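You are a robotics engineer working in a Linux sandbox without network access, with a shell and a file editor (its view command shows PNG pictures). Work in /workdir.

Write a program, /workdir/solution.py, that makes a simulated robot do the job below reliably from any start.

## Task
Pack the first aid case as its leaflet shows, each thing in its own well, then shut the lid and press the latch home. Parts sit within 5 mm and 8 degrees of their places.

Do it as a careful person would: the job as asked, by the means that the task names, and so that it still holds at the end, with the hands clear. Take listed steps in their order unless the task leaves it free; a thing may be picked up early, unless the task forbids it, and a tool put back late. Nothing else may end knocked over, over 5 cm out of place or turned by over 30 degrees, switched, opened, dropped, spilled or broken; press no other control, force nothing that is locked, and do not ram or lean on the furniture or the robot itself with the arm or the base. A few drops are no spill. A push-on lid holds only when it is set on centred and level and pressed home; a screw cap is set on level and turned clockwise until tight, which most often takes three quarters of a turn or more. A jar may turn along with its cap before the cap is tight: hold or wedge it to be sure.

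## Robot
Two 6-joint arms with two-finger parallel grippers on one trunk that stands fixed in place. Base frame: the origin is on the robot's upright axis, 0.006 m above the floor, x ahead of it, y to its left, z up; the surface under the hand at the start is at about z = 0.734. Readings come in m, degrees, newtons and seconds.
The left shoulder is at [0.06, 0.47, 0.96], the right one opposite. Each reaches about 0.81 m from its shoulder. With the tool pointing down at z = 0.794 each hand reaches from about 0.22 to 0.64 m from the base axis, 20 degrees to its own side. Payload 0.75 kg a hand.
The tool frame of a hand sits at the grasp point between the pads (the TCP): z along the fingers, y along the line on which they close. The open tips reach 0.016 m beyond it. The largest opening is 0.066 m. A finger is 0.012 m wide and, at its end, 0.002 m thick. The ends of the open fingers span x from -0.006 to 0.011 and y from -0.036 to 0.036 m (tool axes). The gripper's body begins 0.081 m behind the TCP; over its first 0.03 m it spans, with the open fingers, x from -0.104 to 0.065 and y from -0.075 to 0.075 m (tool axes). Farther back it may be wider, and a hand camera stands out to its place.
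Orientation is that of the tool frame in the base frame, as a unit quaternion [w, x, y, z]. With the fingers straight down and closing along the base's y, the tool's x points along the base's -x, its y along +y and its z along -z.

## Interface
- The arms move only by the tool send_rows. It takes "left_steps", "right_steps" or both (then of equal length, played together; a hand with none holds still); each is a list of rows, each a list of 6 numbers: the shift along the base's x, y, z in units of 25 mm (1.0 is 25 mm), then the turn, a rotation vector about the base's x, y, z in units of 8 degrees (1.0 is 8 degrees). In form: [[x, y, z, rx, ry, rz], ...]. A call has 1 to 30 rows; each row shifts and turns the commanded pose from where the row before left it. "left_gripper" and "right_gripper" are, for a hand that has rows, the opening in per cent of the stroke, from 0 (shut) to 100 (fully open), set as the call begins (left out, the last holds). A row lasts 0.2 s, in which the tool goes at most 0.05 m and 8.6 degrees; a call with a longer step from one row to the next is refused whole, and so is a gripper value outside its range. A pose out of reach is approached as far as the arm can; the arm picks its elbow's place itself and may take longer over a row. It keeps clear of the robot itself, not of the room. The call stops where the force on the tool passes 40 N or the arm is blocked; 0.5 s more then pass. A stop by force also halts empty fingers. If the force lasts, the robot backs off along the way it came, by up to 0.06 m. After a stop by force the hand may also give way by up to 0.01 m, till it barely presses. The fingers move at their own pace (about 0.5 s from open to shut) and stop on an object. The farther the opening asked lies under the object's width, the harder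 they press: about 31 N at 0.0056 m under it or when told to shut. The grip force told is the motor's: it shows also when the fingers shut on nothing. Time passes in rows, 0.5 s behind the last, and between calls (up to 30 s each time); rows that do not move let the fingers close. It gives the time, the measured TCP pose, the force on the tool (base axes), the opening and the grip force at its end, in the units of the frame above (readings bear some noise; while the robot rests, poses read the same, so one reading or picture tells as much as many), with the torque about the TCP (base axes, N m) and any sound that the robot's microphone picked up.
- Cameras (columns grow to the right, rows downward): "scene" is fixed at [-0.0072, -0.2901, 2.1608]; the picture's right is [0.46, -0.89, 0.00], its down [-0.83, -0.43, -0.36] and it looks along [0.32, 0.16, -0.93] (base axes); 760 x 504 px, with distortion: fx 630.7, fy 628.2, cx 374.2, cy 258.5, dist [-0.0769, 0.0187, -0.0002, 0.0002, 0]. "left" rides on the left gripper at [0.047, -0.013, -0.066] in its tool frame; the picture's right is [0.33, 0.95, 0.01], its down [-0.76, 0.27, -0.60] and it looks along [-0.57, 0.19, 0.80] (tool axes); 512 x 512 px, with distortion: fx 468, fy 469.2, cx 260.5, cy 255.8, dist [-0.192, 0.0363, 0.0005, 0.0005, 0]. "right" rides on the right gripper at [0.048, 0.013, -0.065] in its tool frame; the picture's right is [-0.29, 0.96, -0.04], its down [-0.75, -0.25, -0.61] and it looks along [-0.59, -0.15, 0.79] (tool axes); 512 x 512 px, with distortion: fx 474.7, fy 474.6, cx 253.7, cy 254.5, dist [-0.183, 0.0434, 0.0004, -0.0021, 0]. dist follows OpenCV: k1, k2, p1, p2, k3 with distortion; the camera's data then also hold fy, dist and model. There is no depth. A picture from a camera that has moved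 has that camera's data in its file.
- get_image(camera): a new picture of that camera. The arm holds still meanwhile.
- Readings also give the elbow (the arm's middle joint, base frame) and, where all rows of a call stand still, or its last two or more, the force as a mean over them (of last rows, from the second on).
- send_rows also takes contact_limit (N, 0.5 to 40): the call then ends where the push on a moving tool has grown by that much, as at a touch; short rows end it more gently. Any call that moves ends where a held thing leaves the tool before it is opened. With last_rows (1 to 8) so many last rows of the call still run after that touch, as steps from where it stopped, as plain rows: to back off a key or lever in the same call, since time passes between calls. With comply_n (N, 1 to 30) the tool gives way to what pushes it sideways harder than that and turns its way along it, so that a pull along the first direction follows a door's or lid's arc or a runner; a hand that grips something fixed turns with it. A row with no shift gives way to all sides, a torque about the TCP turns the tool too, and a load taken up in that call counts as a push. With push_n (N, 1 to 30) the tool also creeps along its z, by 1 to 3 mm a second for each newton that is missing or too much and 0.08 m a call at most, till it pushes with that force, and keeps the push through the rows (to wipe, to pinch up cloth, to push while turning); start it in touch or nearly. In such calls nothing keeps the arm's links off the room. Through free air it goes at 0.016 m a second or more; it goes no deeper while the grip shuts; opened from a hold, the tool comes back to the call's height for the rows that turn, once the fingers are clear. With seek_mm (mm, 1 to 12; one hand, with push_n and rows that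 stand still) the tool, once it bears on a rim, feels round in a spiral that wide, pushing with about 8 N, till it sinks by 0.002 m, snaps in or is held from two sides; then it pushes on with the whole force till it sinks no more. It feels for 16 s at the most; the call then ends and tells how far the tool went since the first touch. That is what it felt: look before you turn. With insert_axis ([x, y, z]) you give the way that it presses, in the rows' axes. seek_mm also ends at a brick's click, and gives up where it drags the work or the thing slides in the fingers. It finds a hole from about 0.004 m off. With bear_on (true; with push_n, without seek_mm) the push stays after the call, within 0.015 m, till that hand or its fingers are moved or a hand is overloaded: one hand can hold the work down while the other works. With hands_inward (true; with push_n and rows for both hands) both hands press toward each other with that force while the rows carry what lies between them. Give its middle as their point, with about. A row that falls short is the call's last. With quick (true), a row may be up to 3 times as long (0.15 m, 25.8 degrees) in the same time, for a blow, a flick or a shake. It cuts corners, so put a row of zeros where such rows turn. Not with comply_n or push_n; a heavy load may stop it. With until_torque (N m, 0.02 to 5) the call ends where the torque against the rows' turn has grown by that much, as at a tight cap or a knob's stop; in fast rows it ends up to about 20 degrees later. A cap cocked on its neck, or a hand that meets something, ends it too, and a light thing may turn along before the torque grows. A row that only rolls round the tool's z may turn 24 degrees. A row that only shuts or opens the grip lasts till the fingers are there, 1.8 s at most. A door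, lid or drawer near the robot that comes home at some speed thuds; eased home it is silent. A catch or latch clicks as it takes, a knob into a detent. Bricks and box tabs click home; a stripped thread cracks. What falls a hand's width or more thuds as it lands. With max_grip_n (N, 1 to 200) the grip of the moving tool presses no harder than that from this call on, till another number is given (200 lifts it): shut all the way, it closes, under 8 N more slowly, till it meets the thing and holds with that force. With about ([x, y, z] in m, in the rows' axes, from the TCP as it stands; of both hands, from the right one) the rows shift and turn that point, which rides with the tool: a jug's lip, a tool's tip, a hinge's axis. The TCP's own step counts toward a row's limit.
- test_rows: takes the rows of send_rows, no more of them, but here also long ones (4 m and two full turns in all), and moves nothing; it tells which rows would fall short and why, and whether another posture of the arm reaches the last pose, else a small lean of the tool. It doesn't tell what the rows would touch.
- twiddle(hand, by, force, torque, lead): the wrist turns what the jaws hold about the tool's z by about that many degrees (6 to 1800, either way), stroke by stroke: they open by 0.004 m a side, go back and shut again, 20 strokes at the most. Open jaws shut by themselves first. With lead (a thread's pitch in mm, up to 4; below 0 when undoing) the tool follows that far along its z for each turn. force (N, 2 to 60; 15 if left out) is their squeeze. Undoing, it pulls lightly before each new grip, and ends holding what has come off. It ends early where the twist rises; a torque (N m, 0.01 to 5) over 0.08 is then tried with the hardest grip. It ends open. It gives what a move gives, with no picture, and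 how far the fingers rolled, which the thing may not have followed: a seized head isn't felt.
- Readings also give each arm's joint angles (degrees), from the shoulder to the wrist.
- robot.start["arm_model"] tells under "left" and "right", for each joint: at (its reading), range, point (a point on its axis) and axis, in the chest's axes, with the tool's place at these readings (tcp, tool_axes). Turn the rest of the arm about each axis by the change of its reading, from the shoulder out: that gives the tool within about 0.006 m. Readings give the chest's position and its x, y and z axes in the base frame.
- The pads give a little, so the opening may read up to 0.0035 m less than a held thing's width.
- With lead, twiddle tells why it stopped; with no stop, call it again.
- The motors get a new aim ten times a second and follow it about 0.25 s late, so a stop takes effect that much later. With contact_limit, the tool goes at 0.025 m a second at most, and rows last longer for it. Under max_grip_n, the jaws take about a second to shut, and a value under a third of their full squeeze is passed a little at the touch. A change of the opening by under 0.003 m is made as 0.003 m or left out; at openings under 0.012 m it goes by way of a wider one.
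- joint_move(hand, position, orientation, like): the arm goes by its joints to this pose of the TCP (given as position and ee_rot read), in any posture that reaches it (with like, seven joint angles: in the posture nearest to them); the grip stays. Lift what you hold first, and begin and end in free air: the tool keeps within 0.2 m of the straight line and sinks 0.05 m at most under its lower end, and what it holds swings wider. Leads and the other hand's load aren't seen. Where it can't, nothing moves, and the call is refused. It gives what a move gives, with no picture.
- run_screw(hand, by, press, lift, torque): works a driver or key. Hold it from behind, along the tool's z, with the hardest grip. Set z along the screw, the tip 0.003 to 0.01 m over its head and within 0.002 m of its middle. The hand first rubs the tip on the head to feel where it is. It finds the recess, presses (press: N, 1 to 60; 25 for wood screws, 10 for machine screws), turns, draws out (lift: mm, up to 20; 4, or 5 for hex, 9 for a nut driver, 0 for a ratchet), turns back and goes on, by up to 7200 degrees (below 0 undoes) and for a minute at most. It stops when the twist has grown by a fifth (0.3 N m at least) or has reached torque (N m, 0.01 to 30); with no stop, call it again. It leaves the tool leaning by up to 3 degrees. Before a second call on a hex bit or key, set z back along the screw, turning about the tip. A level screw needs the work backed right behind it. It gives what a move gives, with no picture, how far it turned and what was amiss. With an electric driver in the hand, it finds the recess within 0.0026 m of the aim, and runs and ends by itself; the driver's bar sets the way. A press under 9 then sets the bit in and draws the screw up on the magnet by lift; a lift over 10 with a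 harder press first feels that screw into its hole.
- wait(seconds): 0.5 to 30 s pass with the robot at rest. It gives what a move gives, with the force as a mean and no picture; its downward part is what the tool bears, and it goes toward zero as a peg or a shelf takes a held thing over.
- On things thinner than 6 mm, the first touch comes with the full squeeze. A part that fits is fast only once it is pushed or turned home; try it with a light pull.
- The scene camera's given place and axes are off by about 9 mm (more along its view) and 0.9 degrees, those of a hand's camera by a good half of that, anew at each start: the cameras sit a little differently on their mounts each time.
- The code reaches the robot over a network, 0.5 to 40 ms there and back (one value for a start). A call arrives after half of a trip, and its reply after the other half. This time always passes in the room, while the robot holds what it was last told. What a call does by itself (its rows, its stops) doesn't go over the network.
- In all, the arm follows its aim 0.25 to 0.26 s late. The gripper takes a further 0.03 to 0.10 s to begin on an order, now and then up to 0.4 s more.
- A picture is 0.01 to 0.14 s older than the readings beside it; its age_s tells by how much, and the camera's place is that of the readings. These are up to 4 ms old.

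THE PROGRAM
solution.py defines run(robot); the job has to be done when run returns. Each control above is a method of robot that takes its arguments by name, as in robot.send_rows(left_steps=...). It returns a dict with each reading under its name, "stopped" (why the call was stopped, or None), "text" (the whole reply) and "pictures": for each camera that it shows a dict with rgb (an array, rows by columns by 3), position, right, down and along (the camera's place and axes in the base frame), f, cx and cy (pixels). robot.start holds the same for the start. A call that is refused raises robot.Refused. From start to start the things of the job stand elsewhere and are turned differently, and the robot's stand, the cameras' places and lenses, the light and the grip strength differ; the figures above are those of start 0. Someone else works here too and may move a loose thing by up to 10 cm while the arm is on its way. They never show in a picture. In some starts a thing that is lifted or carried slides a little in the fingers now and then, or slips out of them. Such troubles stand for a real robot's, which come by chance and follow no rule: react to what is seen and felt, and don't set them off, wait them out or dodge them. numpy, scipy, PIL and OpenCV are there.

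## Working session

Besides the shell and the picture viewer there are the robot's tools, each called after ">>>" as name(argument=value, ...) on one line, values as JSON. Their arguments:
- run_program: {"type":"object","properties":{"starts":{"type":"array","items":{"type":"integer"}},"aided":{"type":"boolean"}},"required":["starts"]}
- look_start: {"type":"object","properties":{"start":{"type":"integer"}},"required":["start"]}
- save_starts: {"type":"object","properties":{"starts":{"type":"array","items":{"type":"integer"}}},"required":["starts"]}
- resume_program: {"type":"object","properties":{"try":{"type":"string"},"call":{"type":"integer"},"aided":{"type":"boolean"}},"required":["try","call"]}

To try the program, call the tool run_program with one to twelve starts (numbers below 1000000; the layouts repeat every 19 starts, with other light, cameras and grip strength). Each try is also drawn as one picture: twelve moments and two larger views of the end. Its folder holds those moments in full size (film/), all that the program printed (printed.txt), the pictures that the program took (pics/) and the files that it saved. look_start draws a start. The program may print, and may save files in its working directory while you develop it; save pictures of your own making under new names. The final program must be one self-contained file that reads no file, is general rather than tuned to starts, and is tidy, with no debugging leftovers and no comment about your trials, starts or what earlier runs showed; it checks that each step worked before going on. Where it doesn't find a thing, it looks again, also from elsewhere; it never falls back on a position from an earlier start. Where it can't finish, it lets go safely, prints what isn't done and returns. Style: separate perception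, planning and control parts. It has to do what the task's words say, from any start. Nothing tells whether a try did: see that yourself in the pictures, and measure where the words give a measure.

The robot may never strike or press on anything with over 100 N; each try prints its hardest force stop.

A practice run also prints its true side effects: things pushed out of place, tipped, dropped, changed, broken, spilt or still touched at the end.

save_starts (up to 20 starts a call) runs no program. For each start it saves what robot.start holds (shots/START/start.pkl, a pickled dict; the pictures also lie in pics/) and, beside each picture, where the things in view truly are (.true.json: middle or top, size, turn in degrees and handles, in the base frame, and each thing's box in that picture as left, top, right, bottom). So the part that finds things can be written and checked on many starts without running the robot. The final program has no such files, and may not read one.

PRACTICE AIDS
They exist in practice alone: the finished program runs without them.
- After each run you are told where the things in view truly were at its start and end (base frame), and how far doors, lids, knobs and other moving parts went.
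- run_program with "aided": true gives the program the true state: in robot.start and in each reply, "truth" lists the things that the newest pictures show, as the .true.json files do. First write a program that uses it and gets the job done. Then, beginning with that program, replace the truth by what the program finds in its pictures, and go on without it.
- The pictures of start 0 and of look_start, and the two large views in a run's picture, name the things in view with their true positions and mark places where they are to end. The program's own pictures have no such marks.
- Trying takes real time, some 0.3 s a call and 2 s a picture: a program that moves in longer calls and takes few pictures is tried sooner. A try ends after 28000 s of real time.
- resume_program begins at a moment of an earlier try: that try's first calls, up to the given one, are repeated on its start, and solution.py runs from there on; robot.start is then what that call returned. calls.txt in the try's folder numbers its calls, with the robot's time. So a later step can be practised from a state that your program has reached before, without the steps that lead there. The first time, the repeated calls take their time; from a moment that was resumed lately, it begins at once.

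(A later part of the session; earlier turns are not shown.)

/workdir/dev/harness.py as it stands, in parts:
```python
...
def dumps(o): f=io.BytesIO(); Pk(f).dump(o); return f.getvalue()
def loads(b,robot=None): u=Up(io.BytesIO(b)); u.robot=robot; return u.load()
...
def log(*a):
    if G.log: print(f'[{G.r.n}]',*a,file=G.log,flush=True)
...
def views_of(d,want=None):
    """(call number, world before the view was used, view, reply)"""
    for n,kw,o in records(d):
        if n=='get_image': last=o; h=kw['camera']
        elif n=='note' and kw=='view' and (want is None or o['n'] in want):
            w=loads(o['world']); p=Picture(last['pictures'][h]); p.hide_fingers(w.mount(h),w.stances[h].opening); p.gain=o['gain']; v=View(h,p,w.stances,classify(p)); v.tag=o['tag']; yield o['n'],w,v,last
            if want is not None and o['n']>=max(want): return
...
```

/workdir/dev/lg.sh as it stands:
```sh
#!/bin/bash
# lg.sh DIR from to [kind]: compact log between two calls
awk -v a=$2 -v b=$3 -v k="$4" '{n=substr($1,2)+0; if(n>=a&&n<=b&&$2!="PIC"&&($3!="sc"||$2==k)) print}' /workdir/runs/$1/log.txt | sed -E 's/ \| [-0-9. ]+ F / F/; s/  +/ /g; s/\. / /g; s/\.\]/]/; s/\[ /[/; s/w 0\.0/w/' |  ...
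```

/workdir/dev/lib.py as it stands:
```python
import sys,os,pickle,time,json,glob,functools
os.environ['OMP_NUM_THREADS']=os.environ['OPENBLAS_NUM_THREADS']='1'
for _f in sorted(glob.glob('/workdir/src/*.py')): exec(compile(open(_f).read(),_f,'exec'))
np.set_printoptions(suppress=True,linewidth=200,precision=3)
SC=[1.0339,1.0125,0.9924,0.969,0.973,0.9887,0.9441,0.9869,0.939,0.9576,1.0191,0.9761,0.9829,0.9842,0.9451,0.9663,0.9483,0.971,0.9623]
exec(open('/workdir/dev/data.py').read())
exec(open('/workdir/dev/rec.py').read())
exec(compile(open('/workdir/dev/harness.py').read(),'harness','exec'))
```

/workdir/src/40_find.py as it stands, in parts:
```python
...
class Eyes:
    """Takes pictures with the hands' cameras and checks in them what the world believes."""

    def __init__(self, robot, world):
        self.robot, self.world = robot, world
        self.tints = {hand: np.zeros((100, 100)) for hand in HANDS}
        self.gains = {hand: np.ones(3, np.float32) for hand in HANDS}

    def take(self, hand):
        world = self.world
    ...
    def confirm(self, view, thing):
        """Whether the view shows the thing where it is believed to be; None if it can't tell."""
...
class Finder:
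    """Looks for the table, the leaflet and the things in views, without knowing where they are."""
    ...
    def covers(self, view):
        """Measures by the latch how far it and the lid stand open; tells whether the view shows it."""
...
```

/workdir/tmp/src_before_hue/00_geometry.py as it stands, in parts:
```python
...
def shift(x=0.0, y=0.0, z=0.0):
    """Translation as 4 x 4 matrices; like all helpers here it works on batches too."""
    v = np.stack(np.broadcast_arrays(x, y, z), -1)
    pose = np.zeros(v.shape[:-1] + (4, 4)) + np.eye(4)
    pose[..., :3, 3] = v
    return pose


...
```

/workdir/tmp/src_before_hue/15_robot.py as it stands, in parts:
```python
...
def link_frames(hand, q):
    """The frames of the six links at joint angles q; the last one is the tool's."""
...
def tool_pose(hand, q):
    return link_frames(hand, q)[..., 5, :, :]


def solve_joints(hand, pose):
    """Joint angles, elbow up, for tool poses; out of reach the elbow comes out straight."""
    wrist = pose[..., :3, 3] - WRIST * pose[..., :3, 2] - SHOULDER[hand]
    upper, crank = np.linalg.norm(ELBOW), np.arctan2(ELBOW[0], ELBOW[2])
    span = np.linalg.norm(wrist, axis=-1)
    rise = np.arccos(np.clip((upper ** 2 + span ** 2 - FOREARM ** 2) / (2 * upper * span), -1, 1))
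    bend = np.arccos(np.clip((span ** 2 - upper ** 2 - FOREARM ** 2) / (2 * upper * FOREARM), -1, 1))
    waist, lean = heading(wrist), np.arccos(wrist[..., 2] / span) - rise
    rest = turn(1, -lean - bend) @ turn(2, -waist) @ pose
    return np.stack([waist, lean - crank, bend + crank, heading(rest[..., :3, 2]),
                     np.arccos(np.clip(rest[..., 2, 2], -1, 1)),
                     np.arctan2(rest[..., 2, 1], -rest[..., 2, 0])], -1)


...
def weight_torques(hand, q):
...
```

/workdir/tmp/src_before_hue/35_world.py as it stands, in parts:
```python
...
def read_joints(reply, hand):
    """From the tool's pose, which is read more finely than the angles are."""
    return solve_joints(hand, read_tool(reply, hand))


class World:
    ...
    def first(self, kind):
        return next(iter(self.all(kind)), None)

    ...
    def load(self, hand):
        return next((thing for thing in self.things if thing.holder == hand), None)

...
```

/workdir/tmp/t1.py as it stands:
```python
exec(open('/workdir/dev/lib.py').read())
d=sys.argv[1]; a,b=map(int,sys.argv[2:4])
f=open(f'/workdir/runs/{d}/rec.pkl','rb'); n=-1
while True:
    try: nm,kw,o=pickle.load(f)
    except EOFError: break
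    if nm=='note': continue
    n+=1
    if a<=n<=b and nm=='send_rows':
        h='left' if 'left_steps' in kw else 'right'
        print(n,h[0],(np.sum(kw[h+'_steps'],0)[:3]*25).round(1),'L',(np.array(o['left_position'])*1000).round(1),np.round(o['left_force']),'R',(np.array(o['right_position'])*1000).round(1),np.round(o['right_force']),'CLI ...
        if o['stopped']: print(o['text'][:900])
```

```bash
cd /workdir && cat > dev/t_covers.py <<'E'
exec(open('/workdir/dev/lib.py').read())
CACHE='/workdir/tmp/covers.pkl'
if not os.path.exists(CACHE) or len(sys.argv)>1:
    A=pickle.load(open(CACHE,'rb')) if os.path.exists(CACHE) else []
    for p in sys.argv[1:]:
        d=p.split('/')[-1]
        want=[int(l.split(']')[0][1:]) for l in open(p+'/log.txt') if ' PIC ' in l and l.rstrip().endswith('close inspect')]
        if not want or any(a[0]==d for a in A): continue
        for n,w,v,o in views_of(d,want):
            T={t['name']:t.get('now') for t in o.get('truth') or []}
            v.picture._smooth=None
            A.append((d,n,dumps(w),v,T.get('case lid'),T.get('green latch')))
    pickle.dump(A,open(CACHE,'wb'))
A=pickle.load(open(CACHE,'rb')); F=None
for d,n,w,v,lid,latch in A:
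    w=loads(w); E=Eyes(None,w); v.stances=w.stances
    if F is None: F=Finder(w,E)
    F.world,F.eyes=w,E; S=[]
    ex=E.examine
    def examine(view,t):
        m=ex(view,t)
        if m and t.kind is LATCH and m.share>.6: S.append(m.score*min(m.colour/.6,1))
        return m
    E.examine=examine
    c=E.confirm(v,w.first(CASE)); r=F.covers(v)
    bad=r and ((lid is not None and abs(w.lid/DEG-lid)>2) or (latch is not None and abs(w.latch/DEG-latch)>6))
    print(d[:3],d[9:],n,int(bool(c)),int(r),f'{w.lid/DEG:.1f}/{lid} {w.latch/DEG:.1f}/{latch} s{max(S,default=0):.2f}','BAD'*bool(bad),end=' | ')
    v.picture._smooth=None
E
grep -n "^def dumps\|^def loads" dev/*.py; timeout 560 python3 dev/t_covers.py runs/04[345]_* runs/034_* runs/030_* 2>&1 | tail -5 | cut -c1-4500
```

```text
dev/harness.py:11:def dumps(o): f=io.BytesIO(); Pk(f).dump(o); return f.getvalue()
dev/harness.py:12:def loads(b,robot=None): u=Up(io.BytesIO(b)); u.robot=robot; return u.load()
043 200 570 1 1 110.7/110.0 68.4/70.0 s0.56  | 043 200 582 1 1 0.6/-0.0 69.9/69.7 s0.69  | 043 200 611 1 1 0.2/-0.0 0.0/-0.0 s0.85  | 043 201 598 1 1 111.0/110.0 68.6/70.0 s0.49  | 043 201 611 1 1 1.0/-0.0 55.7/59.3 s0.64  | 043 201 642 1 1 0.0/-0.0 0.0/-0.0 s0.73  | 043 202 663 1 1 110.9/110.0 69.9/70.1 s0.73  | 043 202 677 1 1 0.6/-0.0 69.0/69.9 s0.80  | 043 202 710 1 1 0.0/-0.0 0.0/-0.0 s0.79  | 043 203 593 1 1 110.7/110.0 68.9/70.0 s0.66  | 043 203 606 1 1 1.6/-0.0 63.1/69.8 s0.64 BAD | 043 203 631 1 1 0.3/-0.0 0.0/-0.0 s0.72  | 043 204 689 1 1 113.9/110.0 60.6/70.1 s0.86 BAD | 043 204 703 1 1 1.1/-0.0 68.1/69.9 s0.82  | 043 204 730 1 1 0.3/-0.0 0.0/-0.0 s0.87  | 044 205 632 1 1 110.7/110.0 69.2/70.0 s0.63  | 044 205 644 1 1 0.8/-0.0 76.7/77.9 s0.54  | 044 205 678 1 1 0.1/-0.0 0.0/-0.0 s0.81  | 044 206 711 1 1 110.7/110.0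 69.0/70.0 s0.70  | 044 206 724 1 1 1.9/-0.0 56.6/69.9 s0.64 BAD | 044 206 752 1 1 0.0/-0.0 0.0/-0.0 s0.80  | 044 208 515 1 1 110.7/110.0 68.7/70.0 s0.64  | 044 208 527 1 1 0.8/-0.0 69.0/69.9 s0.71  | 044 208 561 1 1 0.1/-0.0 0.0/-0.0 s0.83  | 044 213 722 1 1 110.5/110.0 69.0/70.0 s0.61  | 044 213 735 1 1 1.6/-0.0 62.5/68.7 s0.66 BAD | 044 213 767 1 1 0.1/-0.0 0.0/-0.0 s0.83  | 044 218 663 1 1 110.8/110.0 68.6/70.0 s0.61  | 044 218 676 1 1 0.6/-0.0 69.8/69.8 s0.78  | 044 218 705 1 1 0.0/-0.0 0.0/-0.0 s0.74  | 045 226 666 1 1 110.9/110.0 69.0/70.1 s0.64  | 045 226 676 1 1 1.1/-0.0 69.4/69.9 s0.76  | 045 226 707 1 1 0.0/-0.0 6.6/6.9 s0.86  | 045 226 739 1 1 1.5/-0.0 3.8/6.8 s0.78  | 045 226 776 1 1 0.0/-0.0 6.7/6.9 s0.84  | 045 226 813 1 1 0.2/-0.0 0.0/-0.0 s0.81  | 045 233 577 1 1 111.0/110.0 68.6/70.0 s0.53  | 045 233 588 1 1 1.5/-0.0 66.3/69.8 s0.74  | 045 233 620 1 1 0.2/-0.0 0.0/-0.0 s0.86  | 045 236 536 1 1 110.6/110.0 68.9/70.0 s0.65  | 045 236 549 1 1 0.9/-0.0 68.4/69.9 s0.80  | 045 236 582 1 1 0.0/-0.0 74.5/-0.0 s0.31 BAD | 045 236 619 1 1 0.2/-0.0 0.0/-0.0 s0.85  | 045 242 582 1 1 110.9/110.0 69.7/70.0 s0.77  | 045 242 592 1 1 1.4/-0.0 69.0/69.9 s0.74  | 045 242 619 1 1 0.2/-0.0 0.0/-0.0 s0.86  | 045 244 633 1 1 110.7/110.0 68.9/70.0 s0.61  | 045 244 645 1 1 1.4/-0.0 59.3/69.9 s0.63 BAD | 045 244 674 1 1 0.2/-0.0 0.0/-0.0 s0.89  | 034 192 684 1 1 110.9/110.0 68.8/70.0 s0.62  | 034 192 698 1 1 0.7/-0.0 68.4/69.8 s0.58  | 034 192 736 1 1 0.0/-0.0 0.0/-0.0 s0.81  | 034 196 731 1 1 110.9/110.0 68.7/70.0 s0.59  | 034 196 744 1 1 0.9/-0.0 68.4/69.9 s0.71  | 034 196 776 1 1 0.1/-0.0 0.0/-0.0 s0.81  | 034 197 568 1 1 110.4/110.0 51.0/51.3 s0.89  | 034 197 580 1 1 1.0/-0.0 47.0/50.8 s0.80  | 034 197 609 1 1 0.2/-0.0 0.0/-0.0 s0.89  | 030 190 630 1 1 111.2/None 69.1/None s0.77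  | 030 190 643 1 1 0.9/None 67.9/None s0.79  | 030 190 674 1 1 0.1/None 0.0/None s0.79  | 030 191 501 1 1 110.9/None 69.7/None s0.77  | 030 191 514 1 1 0.6/None 66.6/None s0.60  | 030 191 547 1 1 0.1/None 0.0/None s0.80  | 030 193 561 1 1 110.3/None 69.1/None s0.60  | 030 193 574 1 1 0.7/None 69.2/None s0.81  | 030 193 601 1 1 0.2/None 0.0/None s0.84  | 
```

```bash
cd /workdir && cat > tmp/t4.py <<'E'
exec(open('/workdir/dev/lib.py').read())
def jac(hand,q):
    fr=link_frames(hand,q); ax=np.stack([fr[...,j,:3,AXES[j]] for j in range(6)],-2)
    return np.concatenate([np.cross(ax,fr[...,5:,:3,3]-fr[...,:,:3,3]),ax],-1)
if __name__=='__main__':
 for p in sorted(glob.glob('runs/04[45]*/rec.pkl')):
    f=open(p,'rb'); prev=None; R=[]
    while True:
        try: nm,kw,o=pickle.load(f)
        except Exception: break
        if nm!='send_rows': continue
        h='left' if 'left_steps' in kw else 'right'
        if prev is not None and o[h+'_width']>.064:
            q=read_joints(o,h); dq=q-read_joints(prev,h)
            tau=jac(h,q)@np.r_[o[h+'_force'],o[h+'_ft_torque']]
            R.append(np.c_[tau,dq,weight_torques(h,q)])
        prev=o
    R=np.array(R); out=''
    for j in range(6):
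        t,dq,w=R[:,j].T; k=np.abs(dq)>3*DEG; y=-t[k]*np.sign(dq[k]); good=y>0.5*np.median(y)
        c=np.polyfit(np.abs(w[k][good]),y[good],1) if 0<j<5 else (0,np.median(y))
        out+=f' {c[1]:.2f}+{c[0]:.2f}w'
    print(p[5:-8],out)
E
python3 tmp/t4.py 2>&1 | head -20
```

```text
044_start205  0.27+0.00w 1.52+0.03w 0.47+0.46w 0.10+0.64w 1.23+0.04w 0.04+0.00w
044_start206  0.18+0.00w 1.60+0.01w -0.20+0.69w 0.13+0.84w 1.77+-0.51w 0.02+0.00w
044_start207  0.22+0.00w 0.61+0.09w -0.78+0.87w 0.09+0.83w 1.35+2.78w 0.03+0.00w
044_start208  0.32+0.00w 1.53+0.06w -0.12+0.71w 0.09+0.95w 1.63+-1.05w 0.03+0.00w
044_start213  0.14+0.00w 1.14+0.04w -0.36+0.69w 0.08+0.97w 1.62+0.20w 0.02+0.00w
044_start218  0.20+0.00w 1.08+0.02w -0.99+0.91w 0.13+0.95w 1.94+-0.44w 0.03+0.00w
045_start226  0.18+0.00w 1.53+-0.02w 0.59+0.54w 0.17+0.80w 2.01+-0.74w 0.03+0.00w
045_start233  0.19+0.00w 1.22+0.06w -0.87+0.80w 0.13+0.63w 1.53+-0.34w 0.03+0.00w
045_start236  0.22+0.00w 1.95+-0.05w 0.76+0.51w 0.16+0.97w 1.96+-0.27w 0.03+0.00w
045_start237  0.19+0.00w 1.16+0.02w -1.08+0.90w 0.11+0.94w 1.95+0.01w 0.02+0.00w
045_start242  0.25+0.00w 1.74+-0.00w -0.63+0.78w 0.10+0.94w 1.68+-0.27w 0.02+0.00w
045_start244  0.31+0.00w 1.38+0.04w -0.67+0.81w 0.14+0.93w 1.72+-0.12w 0.02+0.00w
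```

```bash
cd /workdir && cat > tmp/t5.py <<'E'
exec(open('/workdir/tmp/t4.py').read().split("if __name__")[0])
D=[];T=[]
for p in sorted(glob.glob('runs/0[34]*/rec.pkl')):
    f=open(p,'rb'); seq=[]; prev=None
    while True:
        try: nm,kw,o=pickle.load(f)
        except Exception: break
        if nm!='send_rows': continue
        h='left' if 'left_steps' in kw else 'right'
        s=np.array(kw[h+'_steps']); d=s[0,:3]*.025
        if len(s)==1 and abs(np.linalg.norm(d)-.004)<1e-5 and not o['stopped']:
            if not seq: seq=[prev]
            seq.append(o); way=d; hh=h
        else:
            if len(seq)>4:
                a,b=seq[1],seq[-2]; qa,qb=read_joints(a,hh),read_joints(b,hh)
                qc=solve_joints(hh,shift(*way*(len(seq)-3))@tool_pose(hh,qa))
                dF=np.array(a[hh+'_force'])-b[hh+'_force']; tip=tool_pose(hh,qa)[:3,:3]@TIP
                D.append((qc-qb)/DEG); T.append(jac(hh,qa)@np.r_[dF,np.cross(tip,dF)])
            seq=[]
        prev=o
D,T=np.array(D),np.array(T); print(len(D))
for j in range(6):
    c=D[:,j]@T[:,j]/(T[:,j]@T[:,j]); print(j,f'{c:.3f} deg/Nm rms {D[:,j].std():.2f} -> {(D[:,j]-c*T[:,j]).std():.2f}')
E
python3 tmp/t5.py 2>&1 | head -20
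```

```text
38
0 0.359 deg/Nm rms 1.11 -> 0.29
1 0.202 deg/Nm rms 0.85 -> 0.43
2 0.115 deg/Nm rms 0.47 -> 0.34
3 0.682 deg/Nm rms 0.59 -> 0.15
4 0.251 deg/Nm rms 0.54 -> 0.44
5 2.839 deg/Nm rms 0.24 -> 0.24
```

```bash
cd /workdir && cat > tmp/t6.py <<'E'
import pickle,glob,re,numpy as np
seen=set()
for p in sorted(glob.glob('runs/0[1-4]*/rec.pkl')):
    f=open(p,'rb'); n=-1
    while True:
        try: nm,kw,o=pickle.load(f)
        except Exception: break
        if nm=='note': continue
        n+=1
        if nm!='send_rows': continue
        t=o['text'].split('chest axes')[1].split('\n',1)
        if len(t)>1:
            k=re.sub(r'[-0-9.]+|left|right','',t[1])
            if k not in seen: seen.add(k); print(p[5:-8],n,t[1][:700].replace('\n',' // '))
E
python3 tmp/t6.py | head -20
```

```text
024_start1 6 heard: thud
026_start1 31 stops so far: 1, the hardest at 40 N // stopped in row 14 (right hand): the force on the tool passed its limit at 40 N (the readings are from after the stop); the commanded pose is now the measured one
029_start1 23 heard: click
030_start190 127 stopped in row 6 (right hand): the held thing left the tool; the commanded pose is now the measured one
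034_start195 655 stops so far: 1 // stopped in row 24 (right hand): the arm was blocked (hand on something outside); the commanded pose is now the measured one
034_start195 656 stops so far: 1
034_start198 1 head pan, tilt: [12.7, 58.6]
042_start198 103 head pan, tilt: [12.7, 58.6] // stopped in row 5 (right hand): the held thing left the tool; the commanded pose is now the measured one
045_start226 701 stops so far: 1, the hardest at 40 N
045_start226 805 heard: click // stops so far: 2, the hardest at 40 N
045_start242 589 head pan, tilt: [-1.9, 42.0] // heard: thud
045_start242 610 head pan, tilt: [-1.9, 42.0] // heard: click
```

```bash
cd /workdir && cat > tmp/t7.py <<'E'
exec(open('/workdir/dev/lib.py').read())
def cmd(h,q,lead):
    w=weight_torques(h,q); return tool_pose(h,q-SAG*w+(FRICTION+DRAG*np.abs(w))*lead)[:3,3]
for p in sorted(glob.glob('runs/0[1-4]*/rec.pkl')):
    f=open(p,'rb'); n=-1; L=[]
    while True:
        try: nm,kw,o=pickle.load(f)
        except Exception: break
        if nm=='note': continue
        n+=1
        if nm in('send_rows','start'): o['pictures']=0; L.append((n,kw,o))
    for i,(n,kw,o) in enumerate(L):
        if i and (o['stopped'] or 'out of reach' in o['text']):
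            print(p[5:-8],n,(o['stopped'] or o['text'][-200:])[-150:][:90].replace('\n',' '))
            for h in HANDS:
                q0=read_joints(o,h); m=tool_pose(h,q0)[:3,3]; S=np.zeros(3); out=[]
                for j in range(i+1,len(L)):
                    if L[j][2]['stopped'] or len(out)>1: break
                    if h+'_steps' in L[j][1]:
                        S+=np.sum(L[j][1][h+'_steps'],0)[:3]*.025; q=read_joints(L[j][2],h); dq=q-read_joints(L[j-1][2],h)
                        if np.abs(dq).max()>2*DEG: out.append(((cmd(h,q,np.clip(dq/DEG/.3,-1,1))-S-m)*1e3).round())
                print('   ',h[0],'*' if h+'_steps' in kw else ' ',*out,'sag',((cmd(h,q0,0)-m)*1e3).round())
E
python3 tmp/t7.py | head -50
```

```text
026_start1 31 row 14 (right hand): the force on the tool passed its limit at 40 N (the readings are from
    l   sag [-1.  0.  4.]
    r * sag [ 1.  3. 17.]
028_start1 8  row 8 (right hand): the force on the tool passed its limit at 46 N (the readings are from
    l   sag [-1.  0.  4.]
    r * sag [ 2.  3. 15.]
030_start190 127 stopped in row 6 (right hand): the held thing left the tool; the commanded pose is now the
    l   [-0.  0.  3.] [-0.  1.  2.] sag [-1.  0.  4.]
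    r * [ 4.  3. 15.] [ 4.  3. 15.] sag [ 2.  4. 21.]
034_start192 318 stopped in row 4 (right hand): the held thing left the tool; the commanded pose is now the
    l   [-1.  1.  2.] [ 0. -0.  2.] sag [-1.  0.  4.]
    r * [ 3.  3. 15.] [ 5. -0. 15.] sag [ 5.  2. 22.]
034_start195 631 allow a turn about the tool's z of: [30.0, -170.0] chest position: [0.0001, 0.0, 0.96] che
    l   [-0. -1.  4.] [ 0. -0.  2.] sag [-1.  0.  4.]
    r * [-0.  1.  0.] [0. 1. 2.] sag [ 1. -1.  2.]
034_start195 643 llow a turn about the tool's z of: [120.0, -220.0] chest position: [0.0001, 0.0, 0.96] che
    l   [ 1. -0.  4.] [ 2. -1.  2.] sag [-1.  0.  4.]
    r * [-275. -138.  189.] [-273. -140.  179.] sag [-2.  0. 17.]
034_start195 647 llow a turn about the tool's z of: [120.0, -220.0] chest position: [0.0001, 0.0, 0.96] che
    l   sag [-1.  0.  4.]
    r * [-2. -1. 15.] [-3. -2. 16.] sag [-2.  0. 17.]
034_start195 655 stopped in row 24 (right hand): the arm was blocked (hand on something outside); the comma
    l   [-0. -1.  3.] [-0. -0.  2.] sag [-1.  0.  4.]
    r * [ 0. -1.  4.] [ 1. -1.  4.] sag [-2.  2.  7.]
042_start198 103 stopped in row 5 (right hand): the held thing left the tool; the commanded pose is now the
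    l   [-2. -0.  5.] [-0.  0.  4.] sag [-1.  0.  4.]
    r * [ 2.  3. 13.] [ 4.  4. 15.] sag [ 3.  4. 18.]
043_start199 777 stopped in row 6 (right hand): the held thing left the tool; the commanded pose is now the
    l   sag [-1.  0.  4.]
    r * [ 3.  3. 12.] [11.  5. 36.] sag [ 6.  5. 26.]
043_start200 101 stopped in row 1 (left hand): the held thing left the tool; the commanded pose is now the 
    l * [ 3. -5. 11.] [ 3. -5. 10.] sag [ 4. -6. 15.]
    r   [-1. -0.  3.] [-1.  0.  3.] sag [-1. -0.  4.]
043_start201 497 stopped in row 1 (left hand): the held thing left the tool; the commanded pose is now the 
    l * [ 2. -2.  2.] [ 3. -1.  3.] sag [ 4. -2.  6.]
    r   [-1.  1.  3.] [4. 4. 7.] sag [-1. -0.  4.]
043_start202 572 stopped in row 1 (right hand): the held thing left the tool; the commanded pose is now the
    l   [-1.  0.  4.] [-0.  1.  2.] sag [-1.  0.  4.]
    r * [ 3. -1.  5.] [ 4. -2.  5.] sag [ 5. -3.  7.]
043_start204 575 stopped in row 1 (right hand): the held thing left the tool; the commanded pose is now the
    l   [-1.  2.  4.] [-1.  2.  3.] sag [-1.  0.  4.]
    r * [ 6.  1. 11.] [ 7. -0. 12.] sag [ 7.  1. 18.]
044_start213 184 stopped in row 4 (left hand): the held thing left the tool; the commanded pose is now the 
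    l * [-2. -3. 27.] [ 0. -3. 15.] sag [ 2. -4. 21.]
    r   [-2. -1.  5.] [-0.  1.  4.] sag [-1. -0.  4.]
045_start226 2  a turn about the tool's z of: [220.0, -120.0] chest position: [0.0001, -0.0001, 0.96] che
    l * [-5.  8.  9.] [-6. 10.  8.] sag [-3.  4. 13.]
    r   [ 0. -1.  6.] [ 1. -0.  7.] sag [-1. -1.  9.]
045_start226 520 stopped in row 9 (left hand): the held thing left the tool; the commanded pose is now the 
    l * [ 2. -1.  8.] [ 2. -1.  7.] sag [ 2. -1. 12.]
```

```bash
cd /workdir && cat > tmp/t8.py <<'E'
import pickle,glob,re,numpy as np
for d,ns in (('034_start195',(631,643,647)),('045_start226',(2,))):
    f=open(f'runs/{d}/rec.pkl','rb'); n=-1
    while True:
        try: nm,kw,o=pickle.load(f)
        except Exception: break
        if nm=='note': continue
        n+=1
        if n in ns: print(d,n,o['stopped'],[l for l in o['text'].split('\n') if 'reach' in l or 'commanded' in l])
E
python3 tmp/t8.py | cut -c1-700; python3 tmp/t7.py | tail -n +51 | head -12;  dev/lg.sh 045_start226 0 5; python3 tmp/t1.py 045_start226 0 4
```

```text
034_start195 631 None ["right hand out of reach, approached as far as the arm can: row 11 (row 11: the arm would meet the robot's body; short by 0.007 m and 3.0 degrees)"]
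034_start195 643 None ['right hand out of reach, approached as far as the arm can: row 1 (row 1: joint 5 at its end (1 is at the shoulder); short by 0.014 m and 2.0 degrees)']
034_start195 647 None ['right hand out of reach, approached as far as the arm can: row 1 (row 1: joint 5 at its end (1 is at the shoulder); short by 0.038 m and 8.0 degrees)']
045_start226 2 None ['left hand out of reach, approached as far as the arm can: row 20 (row 20: joint 5 at its end (1 is at the shoulder); short by 0.004 m and 0.0 degrees)']
    r   [-1.  0.  5.] [-1.  1.  4.] sag [-1. -0.  4.]
045_start226 700  row 1 (right hand): the force on the tool passed its limit at 40 N (the readings are from
    l   [ 2. -3. 23.] [ 1. -2. 14.] sag [ 2. -3. 19.]
    r * [ 3.  2. 16.] [-0.  2. -2.] sag [ 4.  3. 22.]
045_start226 768  row 1 (right hand): the force on the tool passed its limit at 40 N (the readings are from
    l   [ 3. -2. 26.] [ 2. -2. 14.] sag [ 2. -3. 18.]
    r * [ 2.  5. 17.] [ 2.  4. 11.] sag [ 4.  3. 21.]
045_start236 611  row 1 (right hand): the force on the tool passed its limit at 40 N (the readings are from
    l   [ 3. -2. 18.] [ 4. -2. 16.] sag [ 2. -3. 22.]
    r * [ 2.  3. 12.] [ 2.  3. 12.] sag [ 4.  3. 13.]
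[1] move l withdraw by 0.0 -0.0 60.0 miss 0.1 -0.0 -3.8 F[-12 14 -10] w659 
[2] move l begin by -2.6 3.5 74.2 miss 6.4 -8.2 -7.8 F[-11 16 -20] w659 
[2] SETBACK a pose is out of reach ['begin', 'slide', 'follow', '_send']
[3] move l begin by -2.4 3.2 8.1 miss 2.3 -3.5 -6.4 F[-8 12 -23] w659 
[4] move r begin by 0.0 0.0 71.1 miss 0.5 0.5 -2.3 F[-8 -12 -11] w659 
1 l [ 0.4 -0.6 52.8] L [ 341.4   96.1 1072.2] [-12.  14. -10.] R [ 303.3 -182.3 1078.9] [-3. -2. -3.] 
2 l [-3.7  5.3 73.4] L [ 345.2   91.4 1138.6] [-11.  16. -20.] R [ 303.3 -182.3 1078.9] [-3. -3. -3.] 
3 l [-2.8  3.4  7.8] L [ 345.1   91.1 1140.3] [ -8.  12. -23.] R [ 303.3 -182.3 1078.9] [-3. -2. -2.] 
4 r [ 0.4  1.4 66.7] L [ 345.1   91.1 1140.6] [ -8.  12. -23.] R [ 303.8 -181.8 1147.7] [ -8. -12. -11.] 
```

```bash
cd /workdir && grep -n "unknown" src/*.py | cut -c1-170; sed -n 1,118p src/50_plan.py
```

```text
src/35_world.py:80:        self.unknown = 0.3  # how tall the things on the table may be that are not found yet
src/50_plan.py:80:        if world.unknown:
src/50_plan.py:81:            placed.append((Shape().block((230, 950), (-900, 650), (0, world.unknown / MM)), shift(z=world.table), 1))
src/70_job.py:97:        world.unknown = 0.0
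src/70_job.py:124:        world.unknown = 0.125
src/70_job.py:186:        self.world.unknown = 0.3
src/70_job.py:189:        case.astray, self.world.unknown = False, 0.125
src/70_job.py:198:        world.unknown = 0.125
# ==================================================================================================
# Planning
# ==================================================================================================

FAR = 0.022  # clearances beyond this count as all the same
BIG = 3000
ROOM = (Shape().block((-BIG, BIG), (-BIG, BIG), (-BIG, 0)).block((345, BIG), (-BIG, BIG), (-BIG, BIG))
        .block((-BIG, BIG), (-BIG, -595), (-BIG, BIG)).block((-120, 350), (610, BIG), (0, 25))
        .block((130, 350), (610, BIG), (0, 220)))  # the table, its two walls, the next bench with its gear
STAND = Shape().block((-400, 185), (-600, 600), (0, 835)).block((-60, 60), (-60, 60), (0, 2200))
HAND = Shape().block((-106, 75), (-76, 76), (-215, -60)).block((-30, 33), (-62, 62), (-60, 16))
PALM_SPHERES = spheres_in(PALM, 11 * MM) + [0, 0, 0, 2 * MM]
LIMB_SPHERES = {link: spheres_in(shape, 40 * MM) for link, shape in LIMBS.items()}


def other_hand(hand):
    return HANDS[hand == "left"]


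def travel(a, b):
    """Roughly how far the farthest-moving part of an arm goes between two postures."""
    return np.linalg.norm((a - b) * [0.6, 0.6, 0.42, 0.2, 0.22, 0.11], axis=-1)


def tightness(gap):
    return np.where(gap > 0, 8 * np.exp(-np.abs(gap) / 0.003), np.inf)


class Body:
    """An arm, with what it holds, as small clusters of spheres on its links."""

    SIZE = 24

    def __init__(self, world, hand, opening, load=None, limbs=True):
        fingers = [finger_points(side, opening, np.arange(16, -73, -4.4)) for side in (-1, 1)]
        lens = np.r_[world.mount(hand)[:3, 3] + [3 * MM, 0, -13 * MM], 21 * MM]
        groups = [(5, np.pad(np.reshape(fingers, (-1, 3)), ((0, 0), (0, 1)))), (5, np.vstack([PALM_SPHERES, lens]))]
        if limbs:
            groups += LIMB_SPHERES.items()
        if load is not None:
            groups.append((5, np.pad(load, ((0, 0), (0, 1)))))
        clusters = [(link, cluster) for link, spheres in groups for cluster in self._split(spheres)]
        self.hand, self.links = hand, np.array([link for link, _ in clusters])
        self.spheres = np.array([cluster for _, cluster in clusters], np.float32)
        centres = self.spheres[..., :3]
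        self.middles = (centres.max(1) + centres.min(1)) / 2
        self.reaches = (np.linalg.norm(centres - self.middles[:, None], axis=-1) + self.spheres[..., 3]).max(1)

    @classmethod
    def now(cls, world, hand):
        thing = world.load(hand)
        return cls(world, hand, world.stances[hand].opening, thing and world.points(thing, world.in_hand(thing)))

    def _split(self, spheres):
        if len(spheres) <= self.SIZE:
            return [np.resize(spheres, (self.SIZE, 4))]
        order = np.argsort(spheres[:, np.ptp(spheres[:, :3], axis=0).argmax()])
        return [cluster for half in np.array_split(spheres[order], 2) for cluster in self._split(half)]


class Obstacles:
    """The blocks of shapes, each given with its pose and scale."""

    def __init__(self, placed):
        self.to_local = np.concatenate([inverse(pose @ shift(*shape.blocks[:, :3].T * scale))
                                        for shape, pose, scale in placed]).astype(np.float32)
        self.sizes = np.vstack([shape.blocks[:, 3:] * scale for shape, _, scale in placed]).astype(np.float32)

    @classmethod
    def around(cls, world, without=(), arm=None, rises=(0.0,), extra=()):
        """The room and the things in it; also an arm, as it stands and as it may rise or sink."""
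        placed = [(thing.kind.shape, world.pose(thing)) for thing in world.things
                  if thing not in without and (thing.holder not in HANDS or thing.holder == arm)]
        if world.first(CASE) not in without:
            placed += [cover for cover in world.covers() + world.ghosts if cover[0] not in without]
        placed = [(ROOM, shift(z=world.table) @ world.desk, 1), (STAND, np.eye(4), 1), *extra,
                  *((shape, pose, world.scale) for shape, pose in placed)]
        if world.leaflet:
            placed.append((*world.leaflet, 1))
        if world.unknown:
            placed.append((Shape().block((230, 950), (-900, 650), (0, world.unknown / MM)), shift(z=world.table), 1))
        if arm:
            frames = link_frames(arm, world.joints(arm))
            placed += [(shape, shift(z=rise) @ frames[link], 1) for link, shape in {**LIMBS, 5: HAND}.items() for rise in rises]
        return cls(placed)

    def distances(self, points):
        """From each point to each block."""
        local = points.astype(np.float32) @ self.to_local[:, :3, :3].reshape(-1, 3).T
        return block_distance(local.reshape(points.shape[:-1] + (-1, 3)) + self.to_local[:, :3, 3], self.sizes)

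    def room(self, points):
        """From each point to the nearest obstacle other than the table, which comes first."""
        return self.distances(points)[..., 1:].min(-1)

    def clearance(self, body, postures):
        """The body's least distance from the obstacles, for rows of joint angles or of link frames."""
        result = np.full(len(postures), FAR)
        for first in range(0, len(postures), 100):
            part = postures[first:first + 100]
            frames = link_frames(body.hand, part) if part.ndim == 2 else np.broadcast_to(part, (len(part), 6, 4, 4))
            frames = frames.astype(np.float32)[:, body.links]
            rough = self.distances(carry(frames, body.middles[:, None])[:, :, 0]) - body.reaches[:, None]
            row, cluster, block = np.nonzero(rough < FAR)
            spheres = body.spheres[cluster]
            local = carry(self.to_local[block] @ frames[row, cluster], spheres[..., :3])
            gaps = block_distance(local, self.sizes[block, None]) - spheres[..., 3]
            np.minimum.at(result, first + row, gaps.min(1, initial=FAR))
        return result


class MotionPlanner:
    """Postures and ways for one arm at a time."""

    def __init__(self, world):
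        self.world = world
        self.random = np.random.default_rng(0)
```

```bash
cd /workdir && sed -n 134,242p src/50_plan.py; sed -n 1,79p dev/harness.py; sed -n 100,150p dev/harness.py
```

```text
    def _probe(self, body, obstacles, tool, ways, lengths):
        """Poses, joint angles, clearances and summed-up costs along straight ways from a tool pose."""
        poses = shift(*np.moveaxis(ways[:, None] * lengths[:, None], -1, 0)) @ tool
        q = solve_joints(body.hand, poses)
        gap = obstacles.clearance(body, q.reshape(-1, 6)).reshape(q.shape[:2])
        strain = np.minimum(self.strain(body.hand, q), np.where(lengths < 0.015, 3, np.inf))
        cost = np.cumsum(np.exp(-np.maximum(gap, -6 * MM) / 0.003), 1) + 0.1 * np.maximum.accumulate(strain, 1)
        return poses, q, gap, cost + 0.3 * (1 - ways[:, 2:])

    def back_off(self, body, obstacles, tool):
        """The best short shift out of a grip; if it can, it keeps the thing midway between the jaws."""
        pitch, sideways = np.mgrid[-75:76:15, -24:25:12].reshape(2, -1) * DEG
        ways = -(tool @ turn(1, pitch) @ turn(0, sideways))[:, :3, 2]
        cost = self._probe(body, obstacles, tool, ways, np.arange(5, 26, 5) * MM)[3][:, -1]
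        return 25 * MM * ways[np.argmin(cost + 20 * np.abs(sideways) + 20 * np.maximum(0.4 - ways[:, 2], 0))]

    def way_out(self, body, obstacles, tool, least=0.03, graze=MM):
        """A tool pose in open space with a clear straight way to this one, or None."""
        ways = [carry(turn(2, a * DEG) @ turn(1, b * DEG), Z[None])[0] for b in (12, 30, 55) for a in range(0, 360, 45)]
        ways = np.array([Z, -tool[:3, 2], unit(Z - tool[:3, 2]), unit(Z - tool[2, 1] * tool[:3, 1])] + ways)
        lengths = np.r_[0:20:4, 20:151:10] * MM
        poses, q, gap, cost = self._probe(body, obstacles, tool, ways, lengths)
        barred = (np.abs(q - q[0, 0]).max(-1) > 70 * DEG) | (gap < min(gap[0, 0], 0) - graze)
        cost += lengths + 100 * np.maximum(0.019 - gap, 0)
        cost[np.logical_or.accumulate(barred, 1) | (lengths < least) | (gap < 0.007)] = np.inf
        return poses[np.unravel_index(cost.argmin(), cost.shape)] if np.isfinite(cost.min()) else None

    def opening(self, hand, obstacles, tool, openings):
        """The first of the openings that leaves the fingers room, or else the last one."""
        q, openings = solve_joints(hand, tool)[None], np.minimum(openings, STROKE)
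        gaps = [obstacles.clearance(Body(self.world, hand, opening), q)[0] for opening in openings]
        return next(opening for opening, gap in zip(openings, gaps) if gap >= min(gaps[-1], 1.5 * MM + (opening - openings[-1]) / 3))

    def route(self, hand, end):
        """Postures to go through to another one, straight in joint space; None if there is no way."""
        return next(filter(None, (self._route(hand, end, margin * MM) for margin in (21, 15, 10, 7))), None)

    def _route(self, hand, end, margin):
        body, start = Body.now(self.world, hand), self.world.joints(hand)
        obstacles = Obstacles.around(self.world, arm=other_hand(hand))
        at_ends = obstacles.clearance(body, np.array([start, end]))

        def clear(a, b):
            way = np.linspace(a, b, 3 + int(travel(a, b) / 0.015))
            needed = [gap - 2 * MM + 0.1 * travel(way, q) for gap, q in zip(at_ends, (start, end))]
            return (shoulder_gap(way).min() > min(0.17, shoulder_gap(start) - 0.01)
                    and np.all(obstacles.clearance(body, way) >= np.minimum(np.minimum(*needed), margin)))

        if clear(start, end):
            return [end]
        part = self.random.choice([0, 0, 0.25, 0.5, 0.75, 1, 1], (400, 1))
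        lift, fold = self.random.uniform(0, 1, (2, 400, 1)) ** 1.5
        change = lift * [0, -55, 0, 0, 35, 0] + fold * [0, -35, 55, 0, -15, 0]
        vias = start + part * (end - start) + (change + (lift + fold) * self.random.normal(0, 10, (400, 6))) * DEG
        nearby = shift(*self.random.normal(0.05 * Z, 0.07, (100, 3)).T)[:, None] @ tool_pose(hand, np.array([start, end]))
        vias = self.random.permutation(np.vstack([vias, *solve_joints(hand, nearby)]))
        vias = vias[np.isfinite(self.strain(hand, vias))]
        nodes = np.vstack([start, end, vias[obstacles.clearance(body, vias) > margin][:180]])
        lengths, passed = travel(nodes[:, None], nodes) + 0.12, set()
        for _ in range(500):
            after = dijkstra(lengths, indices=1, return_predecessors=True)[1]
            if after[0] < 0:
                break
            path = [0]
            while path[-1] != 1:
                path.append(after[path[-1]])
            for a, b in zip(path, path[1:]):
                if (a, b) not in passed and not clear(nodes[a], nodes[b]):
                    lengths[a, b] = lengths[b, a] = np.inf
                    lengths[[k for k in (a, b) if k > 1]] += 0.03
                    break
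                passed.add((a, b))
            else:
                return list(nodes[path[1:]])
        return None

    def viewpoints(self, hand, points, distance, near=None, effort=0.25, slant=(0, 50), rises=(0.0,), unlike=()):
        """Postures from which the hand's camera sees much of the points, with that share, best first."""
        world, count = self.world, 4000
        lens, points = world.lenses[hand], thin_out(points, 80)
        aims = points[self.random.choice(len(points), (count, 3))].mean(1)
        angles = self.random.uniform([-180, slant[0], -180], [180, slant[1], 180], (count, 3)).T * DEG
        cameras = (shift(*aims.T) @ turn(2, angles[0]) @ turn(1, angles[1]) @ turn(2, angles[2])
                   @ shift(z=distance * self.random.uniform(0.85, 1.6, count)) @ DOWN @ turn(0, -7 * DEG))
        q = solve_joints(hand, cameras @ inverse(world.mount(hand)))
        keep = self.strain(hand, q) < 1.5
        q, cameras = q[keep], cameras[keep]
        local = carry(inverse(cameras), points)
        sharpness = np.minimum(distance / np.linalg.norm(local, axis=-1), 1)
        seen = sharpness * lens.shows(lens.project(local)) * (local[..., 2] > 0.08) / len(points)
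        loss = effort * travel(q, world.joints(hand) if near is None else near) + 0.3 * (1 + cameras[:, 2, 2])
        for place in unlike:
            parallax = np.linalg.norm(unit(cameras[:, :3, 3] - points.mean(0)) - unit(place - points.mean(0)), axis=1)
            loss += np.exp(-(parallax / 0.45) ** 2)
        order = np.argsort(loss - seen.sum(1))[:500]
        obstacles = Obstacles.around(world, arm=other_hand(hand), rises=rises)
        order = order[obstacles.clearance(Body.now(world, hand), q[order]) >= FAR][:60]
        solids = world.solids(np.eye(4))
        del solids[len(world.things) + HANDS.index(hand)]
        veils = [(shape, scaled(pose, 1 / world.scale)) for shape, pose in world.covers()]
        for k in order:
            to_camera = scaled(inverse(cameras[k]), 1 / world.scale)
            for group, through in ((solids, 0.0), (veils, 0.4)):
                depth = trace([(shape, to_camera @ pose) for shape, pose in group], local[k] / local[k, :, 2:], Z)[0]
                seen[k] *= np.where(depth * world.scale > local[k, :, 2] - 3 * MM, 1, through)
        order = order[np.argsort(loss[order] - seen[order].sum(1) / seen[order].sum(1).max(initial=0.2))]
        return [(q[k], seen[k].sum()) for k in order]


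import io,traceback
from collections import Counter
class Pk(pickle.Pickler):
    def persistent_id(s,o):
        if isinstance(o,Kind): return ('k',o.name)
        if isinstance(o,Seat): return ('s',SEATS.index(o))
        if isinstance(o,type) and globals().get(o.__name__) is o: return ('c',o.__name__)
        if isinstance(o,Recorder): return ('r',0)
class Up(pickle.Unpickler):
    def persistent_load(s,p): return {'k':{**KINDS,'latch':LATCH},'s':SEATS,'c':globals(),'r':[getattr(s,'robot',None)]}[p[0]][p[1]]
def dumps(o): f=io.BytesIO(); Pk(f).dump(o); return f.getvalue()
def loads(b,robot=None): u=Up(io.BytesIO(b)); u.robot=robot; return u.load()
def snap(w):
    L=w.lenses; w.lenses=None; b=dumps(w); w.lenses=L; return b
class G: flags=[]; moves=999; log=None; r=None; job=None; pic=0
def log(*a):
    if G.log: print(f'[{G.r.n}]',*a,file=G.log,flush=True)
def mm(v): return ' '.join(f'{x*1e3:.1f}' for x in v)
def dg(v): return ' '.join(f'{x/DEG:.1f}' for x in v)
def st6(T): s=to_step(T); return f'({mm(s[:3])} | {dg(s[3:])})'
def short(k): return {'small':k.name[6:10],'first':'case','lift ':'tray','plast':'reel','red b':'pot'}.get(k.name[:5],k.name[:5].strip())
def hook(cls,name):
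    def deco(f):
        old=getattr(cls,name); setattr(cls,name,lambda s,*a,**k:f(old,s,*a,**k))
    return deco
def install():
    @hook(Eyes,'take')
    def _(old,s,hand):
        v=old(s,hand); G.r.note('view',dict(n=G.r.n,world=snap(s.world),gain=v.picture.gain.copy(),tag=sys._getframe(2).f_code.co_name)); log('PIC',hand[0],*[f.name for f in traceback.extract_stack()[:-2] if ('70_' in f.filename or '80_' in f.filename) and f.name!='look_at'][-2:]); return v
    @hook(Eyes,'examine')
    def _(old,s,v,t,*a):
        m=old(s,v,t,*a)
        if m and sys._getframe(2).f_code.co_name not in('_try','suppose','mark') and sys._getframe(3).f_code.co_name!='suppose' and (t.holder or t.kind is CASE or m.score<.3 or m.surprise>4 or t is getattr(G,'thing',0)): log(f'   {short(t.kind)} sc {m.score:.2f} col {m.colour:.2f} sh {m.share:.2f} n {m.count} sur {m.surprise:.1f}')
        return m
    @hook(Eyes,'suppose')
    def _(old,s,V,t,p,sp):
        r=old(s,V,t,p,sp); log(f'   suppose {len(V)} {r[0]:.2f}',mm((r[1]-p)[:3,3]),dg([twist(t.kind,r[1],p)])); return r
    @hook(Arm,'follow')
    def _(old,s,legs,*a,**k):
        q0=s.world.stances[s.hand].q; T0=s.world.tool(s.hand)
        try: old(s,legs,*a,**k)
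        finally:
            T=tool_pose(s.hand,legs[-1][-1]); W=s.world.tool(s.hand); who=sys._getframe(3).f_code.co_name
            if who not in('look_at','park'): log(' move',s.hand[0],who,'by',mm(T[:3,3]-T0[:3,3]),'miss',mm(W[:3,3]-T[:3,3]),'|',dg(to_step(W@inverse(T))[3:]),'F',np.round(s.reply[s.hand+'_force']),'w',s.reply[s.hand+'_width'],s.reply['stopped'] or '',s.reply.get('sound') or '')
            G.r.note('follow',dict(h=s.hand,who=who,q0=q0,goal=legs[-1][-1],got=s.world.joints(s.hand),lead=s.lead))
    @hook(Arm,'grip')
    def _(old,s,o,*a,**k):
        r=old(s,o,*a,**k); log(f' grip {s.hand[0]} {o*1e3:.1f} -> {r*1e3:.1f}',s.reply[s.hand+'_gripper_force'],s.reply.get('sound') or ''); return r
    @hook(Packer,'inspect_load')
    def _(old,s,h,*a):
        t=s.world.load(h); b=s.world.in_hand(t); r=old(s,h,*a); log(' load shift',st6(shift(*-PAD)@s.world.in_hand(t)@inverse(b)@shift(*PAD))); return r
    @hook(Packer,'witness')
    def _(old,s,h,seat,*a):
        w=s.world; t=w.load(h); f=lambda:inverse(w.holder_pose(seat))@w.pose(t); b=f(); r=old(s,h,seat,*a); log(' witness shift',mm(f()[:3,3]-b[:3,3]),'|',dg(to_step(f()@inverse(b))[3:])); return r
    @hook(Packer,'let_go')
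    def _(old,s,m,seat):
        w=s.world
        if seat: H=inverse(w.holder_pose(seat)); log(' release at',mm((H@w.pose(m.thing)-H@w.seat_pose(seat))[:3,3]),dg([twist(m.thing.kind,w.pose(m.thing),w.seat_pose(seat))]),'tilt',dg([np.arccos(-w.tool(m.hand)[2,2])]))
        return old(s,m,seat)
    @hook(Packer,'carry_out')
    def _(old,s,m):
        G.moves-=1
        if G.moves<0: raise StopIteration
        w=s.world; checkpoint(); G.thing=m.thing; txt=f'{short(m.thing.kind)} {m.hand[0]} {"seat" if isinstance(m.goal,Seat) else "spot"} c{m.cost:.0f}'; log('MOVE',txt,'grip',st6(m.grip),'cpu',round(time.process_time())); n=G.r.n
        try: old(s,m)
        finally:
            if isinstance(m.goal,Seat) and m.thing in w.things: H=inverse(w.holder_pose(m.goal)); txt+=' ['+mm((H@w.pose(m.thing)-H@w.seat_pose(m.goal))[:3,3])+' / '+dg([twist(m.thing.kind,w.pose(m.thing),w.seat_pose(m.goal))])+']'
            if isinstance(m.goal,Seat) and G.r.truth: t=true_offsets(G.r.truth,[m.goal],start_no())[0]; txt+=' TRUE '+t; G.flags+=[t]*('!' in t)
            log('DONE',txt,repr(sys.exc_info()[1] or ''))
def checkpoint():
    os.makedirs('ck',exist_ok=True); import zlib; open(f'ck/{G.r.n}.pkl','wb').write(zlib.compress(dumps(G.job),1))
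def load_job(d,n,robot=None):
    import zlib; return loads(zlib.decompress(open(f'/workdir/runs/{d}/ck/{n}.pkl','rb').read()),robot)
def begin(robot,resume=None):
    G.r=Recorder(robot); G.log=open('log.txt','w'); install()
    if resume: G.job=load_job(*resume,G.r); G.r.n=resume[1]; refresh(G.job)
    else: G.job=Job(G.r)
    return G.job
World.ghosts=[]; World.gripped=set()
def refresh(job):
    """give an old checkpoint the parts that the code has gained since"""
    w=job.world; w.ghosts=getattr(w,'ghosts',[])
    if not hasattr(job,'closer'):
        C=ClosingPlanner(w,job.hands.motion); job.survey.finder=Finder(w,job.survey.eyes); job.case_planner=CasePlanner(w,job.planner,C)
        job.closer=Closer(w,job.hands,job.survey.eyes,job.survey.finder,C); job.arranged=any(t.seat for t in w.things); job.closed=False
    if not hasattr(job.packer,'widths'):
        job.packer.widths=dict.fromkeys(HANDS,.03)
        for h,a in job.hands.arms.items():
            q=job.world.stances[h].q; old=tool_pose(h,q-np.array([0,.18,.04,.6,.3,0])*DEG*weight_torques(h,q)+np.array([.16,1.08,.3,.14,.18,.17])*DEG*a.lead); new=a._command(q,a.lead); a.command=a.command@inverse(old)@new; a.learning=1.
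    job.arrangements=getattr(job,'arrangements',2*(not getattr(job,'arranged',0)))
    for a in job.hands.arms.values(): a.gripped=getattr(a,'gripped',None)
def cached_case_moves(job,key):
    f=f'/workdir/tmp/casemoves_{key}.pkl'; w=job.world
    if not os.path.exists(f): ms=job.case_planner.moves(); open(f,'wb').write(dumps([(w.things.index(m.thing),m) for m in ms]))
    ms=loads(open(f,'rb').read())
    for i,m in ms: m.thing=w.things[i]
    return [m for i,m in ms]

def dev_run(robot,resume=None,patience=8,moves=999):
    job=begin(robot,resume); out=[]; G.moves=moves
    try:
        while patience>0:
            try: job.work(); out.append('DONE'); break
            except Setback as e:
                patience-=e.gravity; where=[f.name for f in traceback.extract_tb(e.__traceback__) if 'src' in f.filename][2:]
                log('SETBACK',e,where); checkpoint(); out.append(f'{G.r.n}:{str(e)[:50]}@{where[-2:]}')
    except Exception as e: out.append(repr(e)[:100]); log(traceback.format_exc())
    checkpoint(); log('END'); print(' | '.join(out+G.flags),G.r.n,round(time.process_time()))

def true_offsets(truth,seats,s):
    """true offset of the things from their seats, in the holder's axes"""
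    out=[]; sc=SC[s%19]
    for seat in seats:
        hs=[t for t in truth if t['name']==seat.holder.name]; ts=[t for t in truth if t['name']==seat.kind.name]
        if not hs or not ts: out.append(short(seat.kind)+'?'); continue
        h=hs[0]; H=shift(h['centre'][0],h['centre'][1],h['foot_top_z'][0])@turn(2,h['yaw']*DEG)
        if seat.holder is CASE: H=H@shift(0,-2*MM*sc,2.5*MM*sc)
        mid=(scaled(seat.pose,sc)@np.r_[seat.kind.shape.middle*sc,1])[:3]
        t=min(ts,key=lambda t:np.linalg.norm(carry(inverse(H),np.array([t['centre']]))[0]-mid)); e=carry(inverse(H),np.array([t['centre']]))[0]-mid
        if 'corners' in t:
            c=np.array(t['corners']); a=unit(max([c[1]-c[0]+c[2]-c[3],c[2]-c[1]+c[3]-c[0]],key=np.linalg.norm)); ang=np.arccos(min(1,abs(a@(H@seat.pose)[:3,2])))/DEG*(seat.kind is SHORT_BANDAGE)
        else:
            ang=t.get('tilt',0); ang=min(ang,180-ang)
            if not seat.kind.round: ang=np.hypot(ang,(t['yaw']-h['yaw']+90)%180-90)
        out.append(f'{short(seat.kind)} {e[0]*1e3:.0f},{e[1]*1e3:.0f},{e[2]*1e3:.0f}/{ang:.0f}'+'!'*bool(np.linalg.norm(e)>4.5*MM or ang>6.5))
    return out
```

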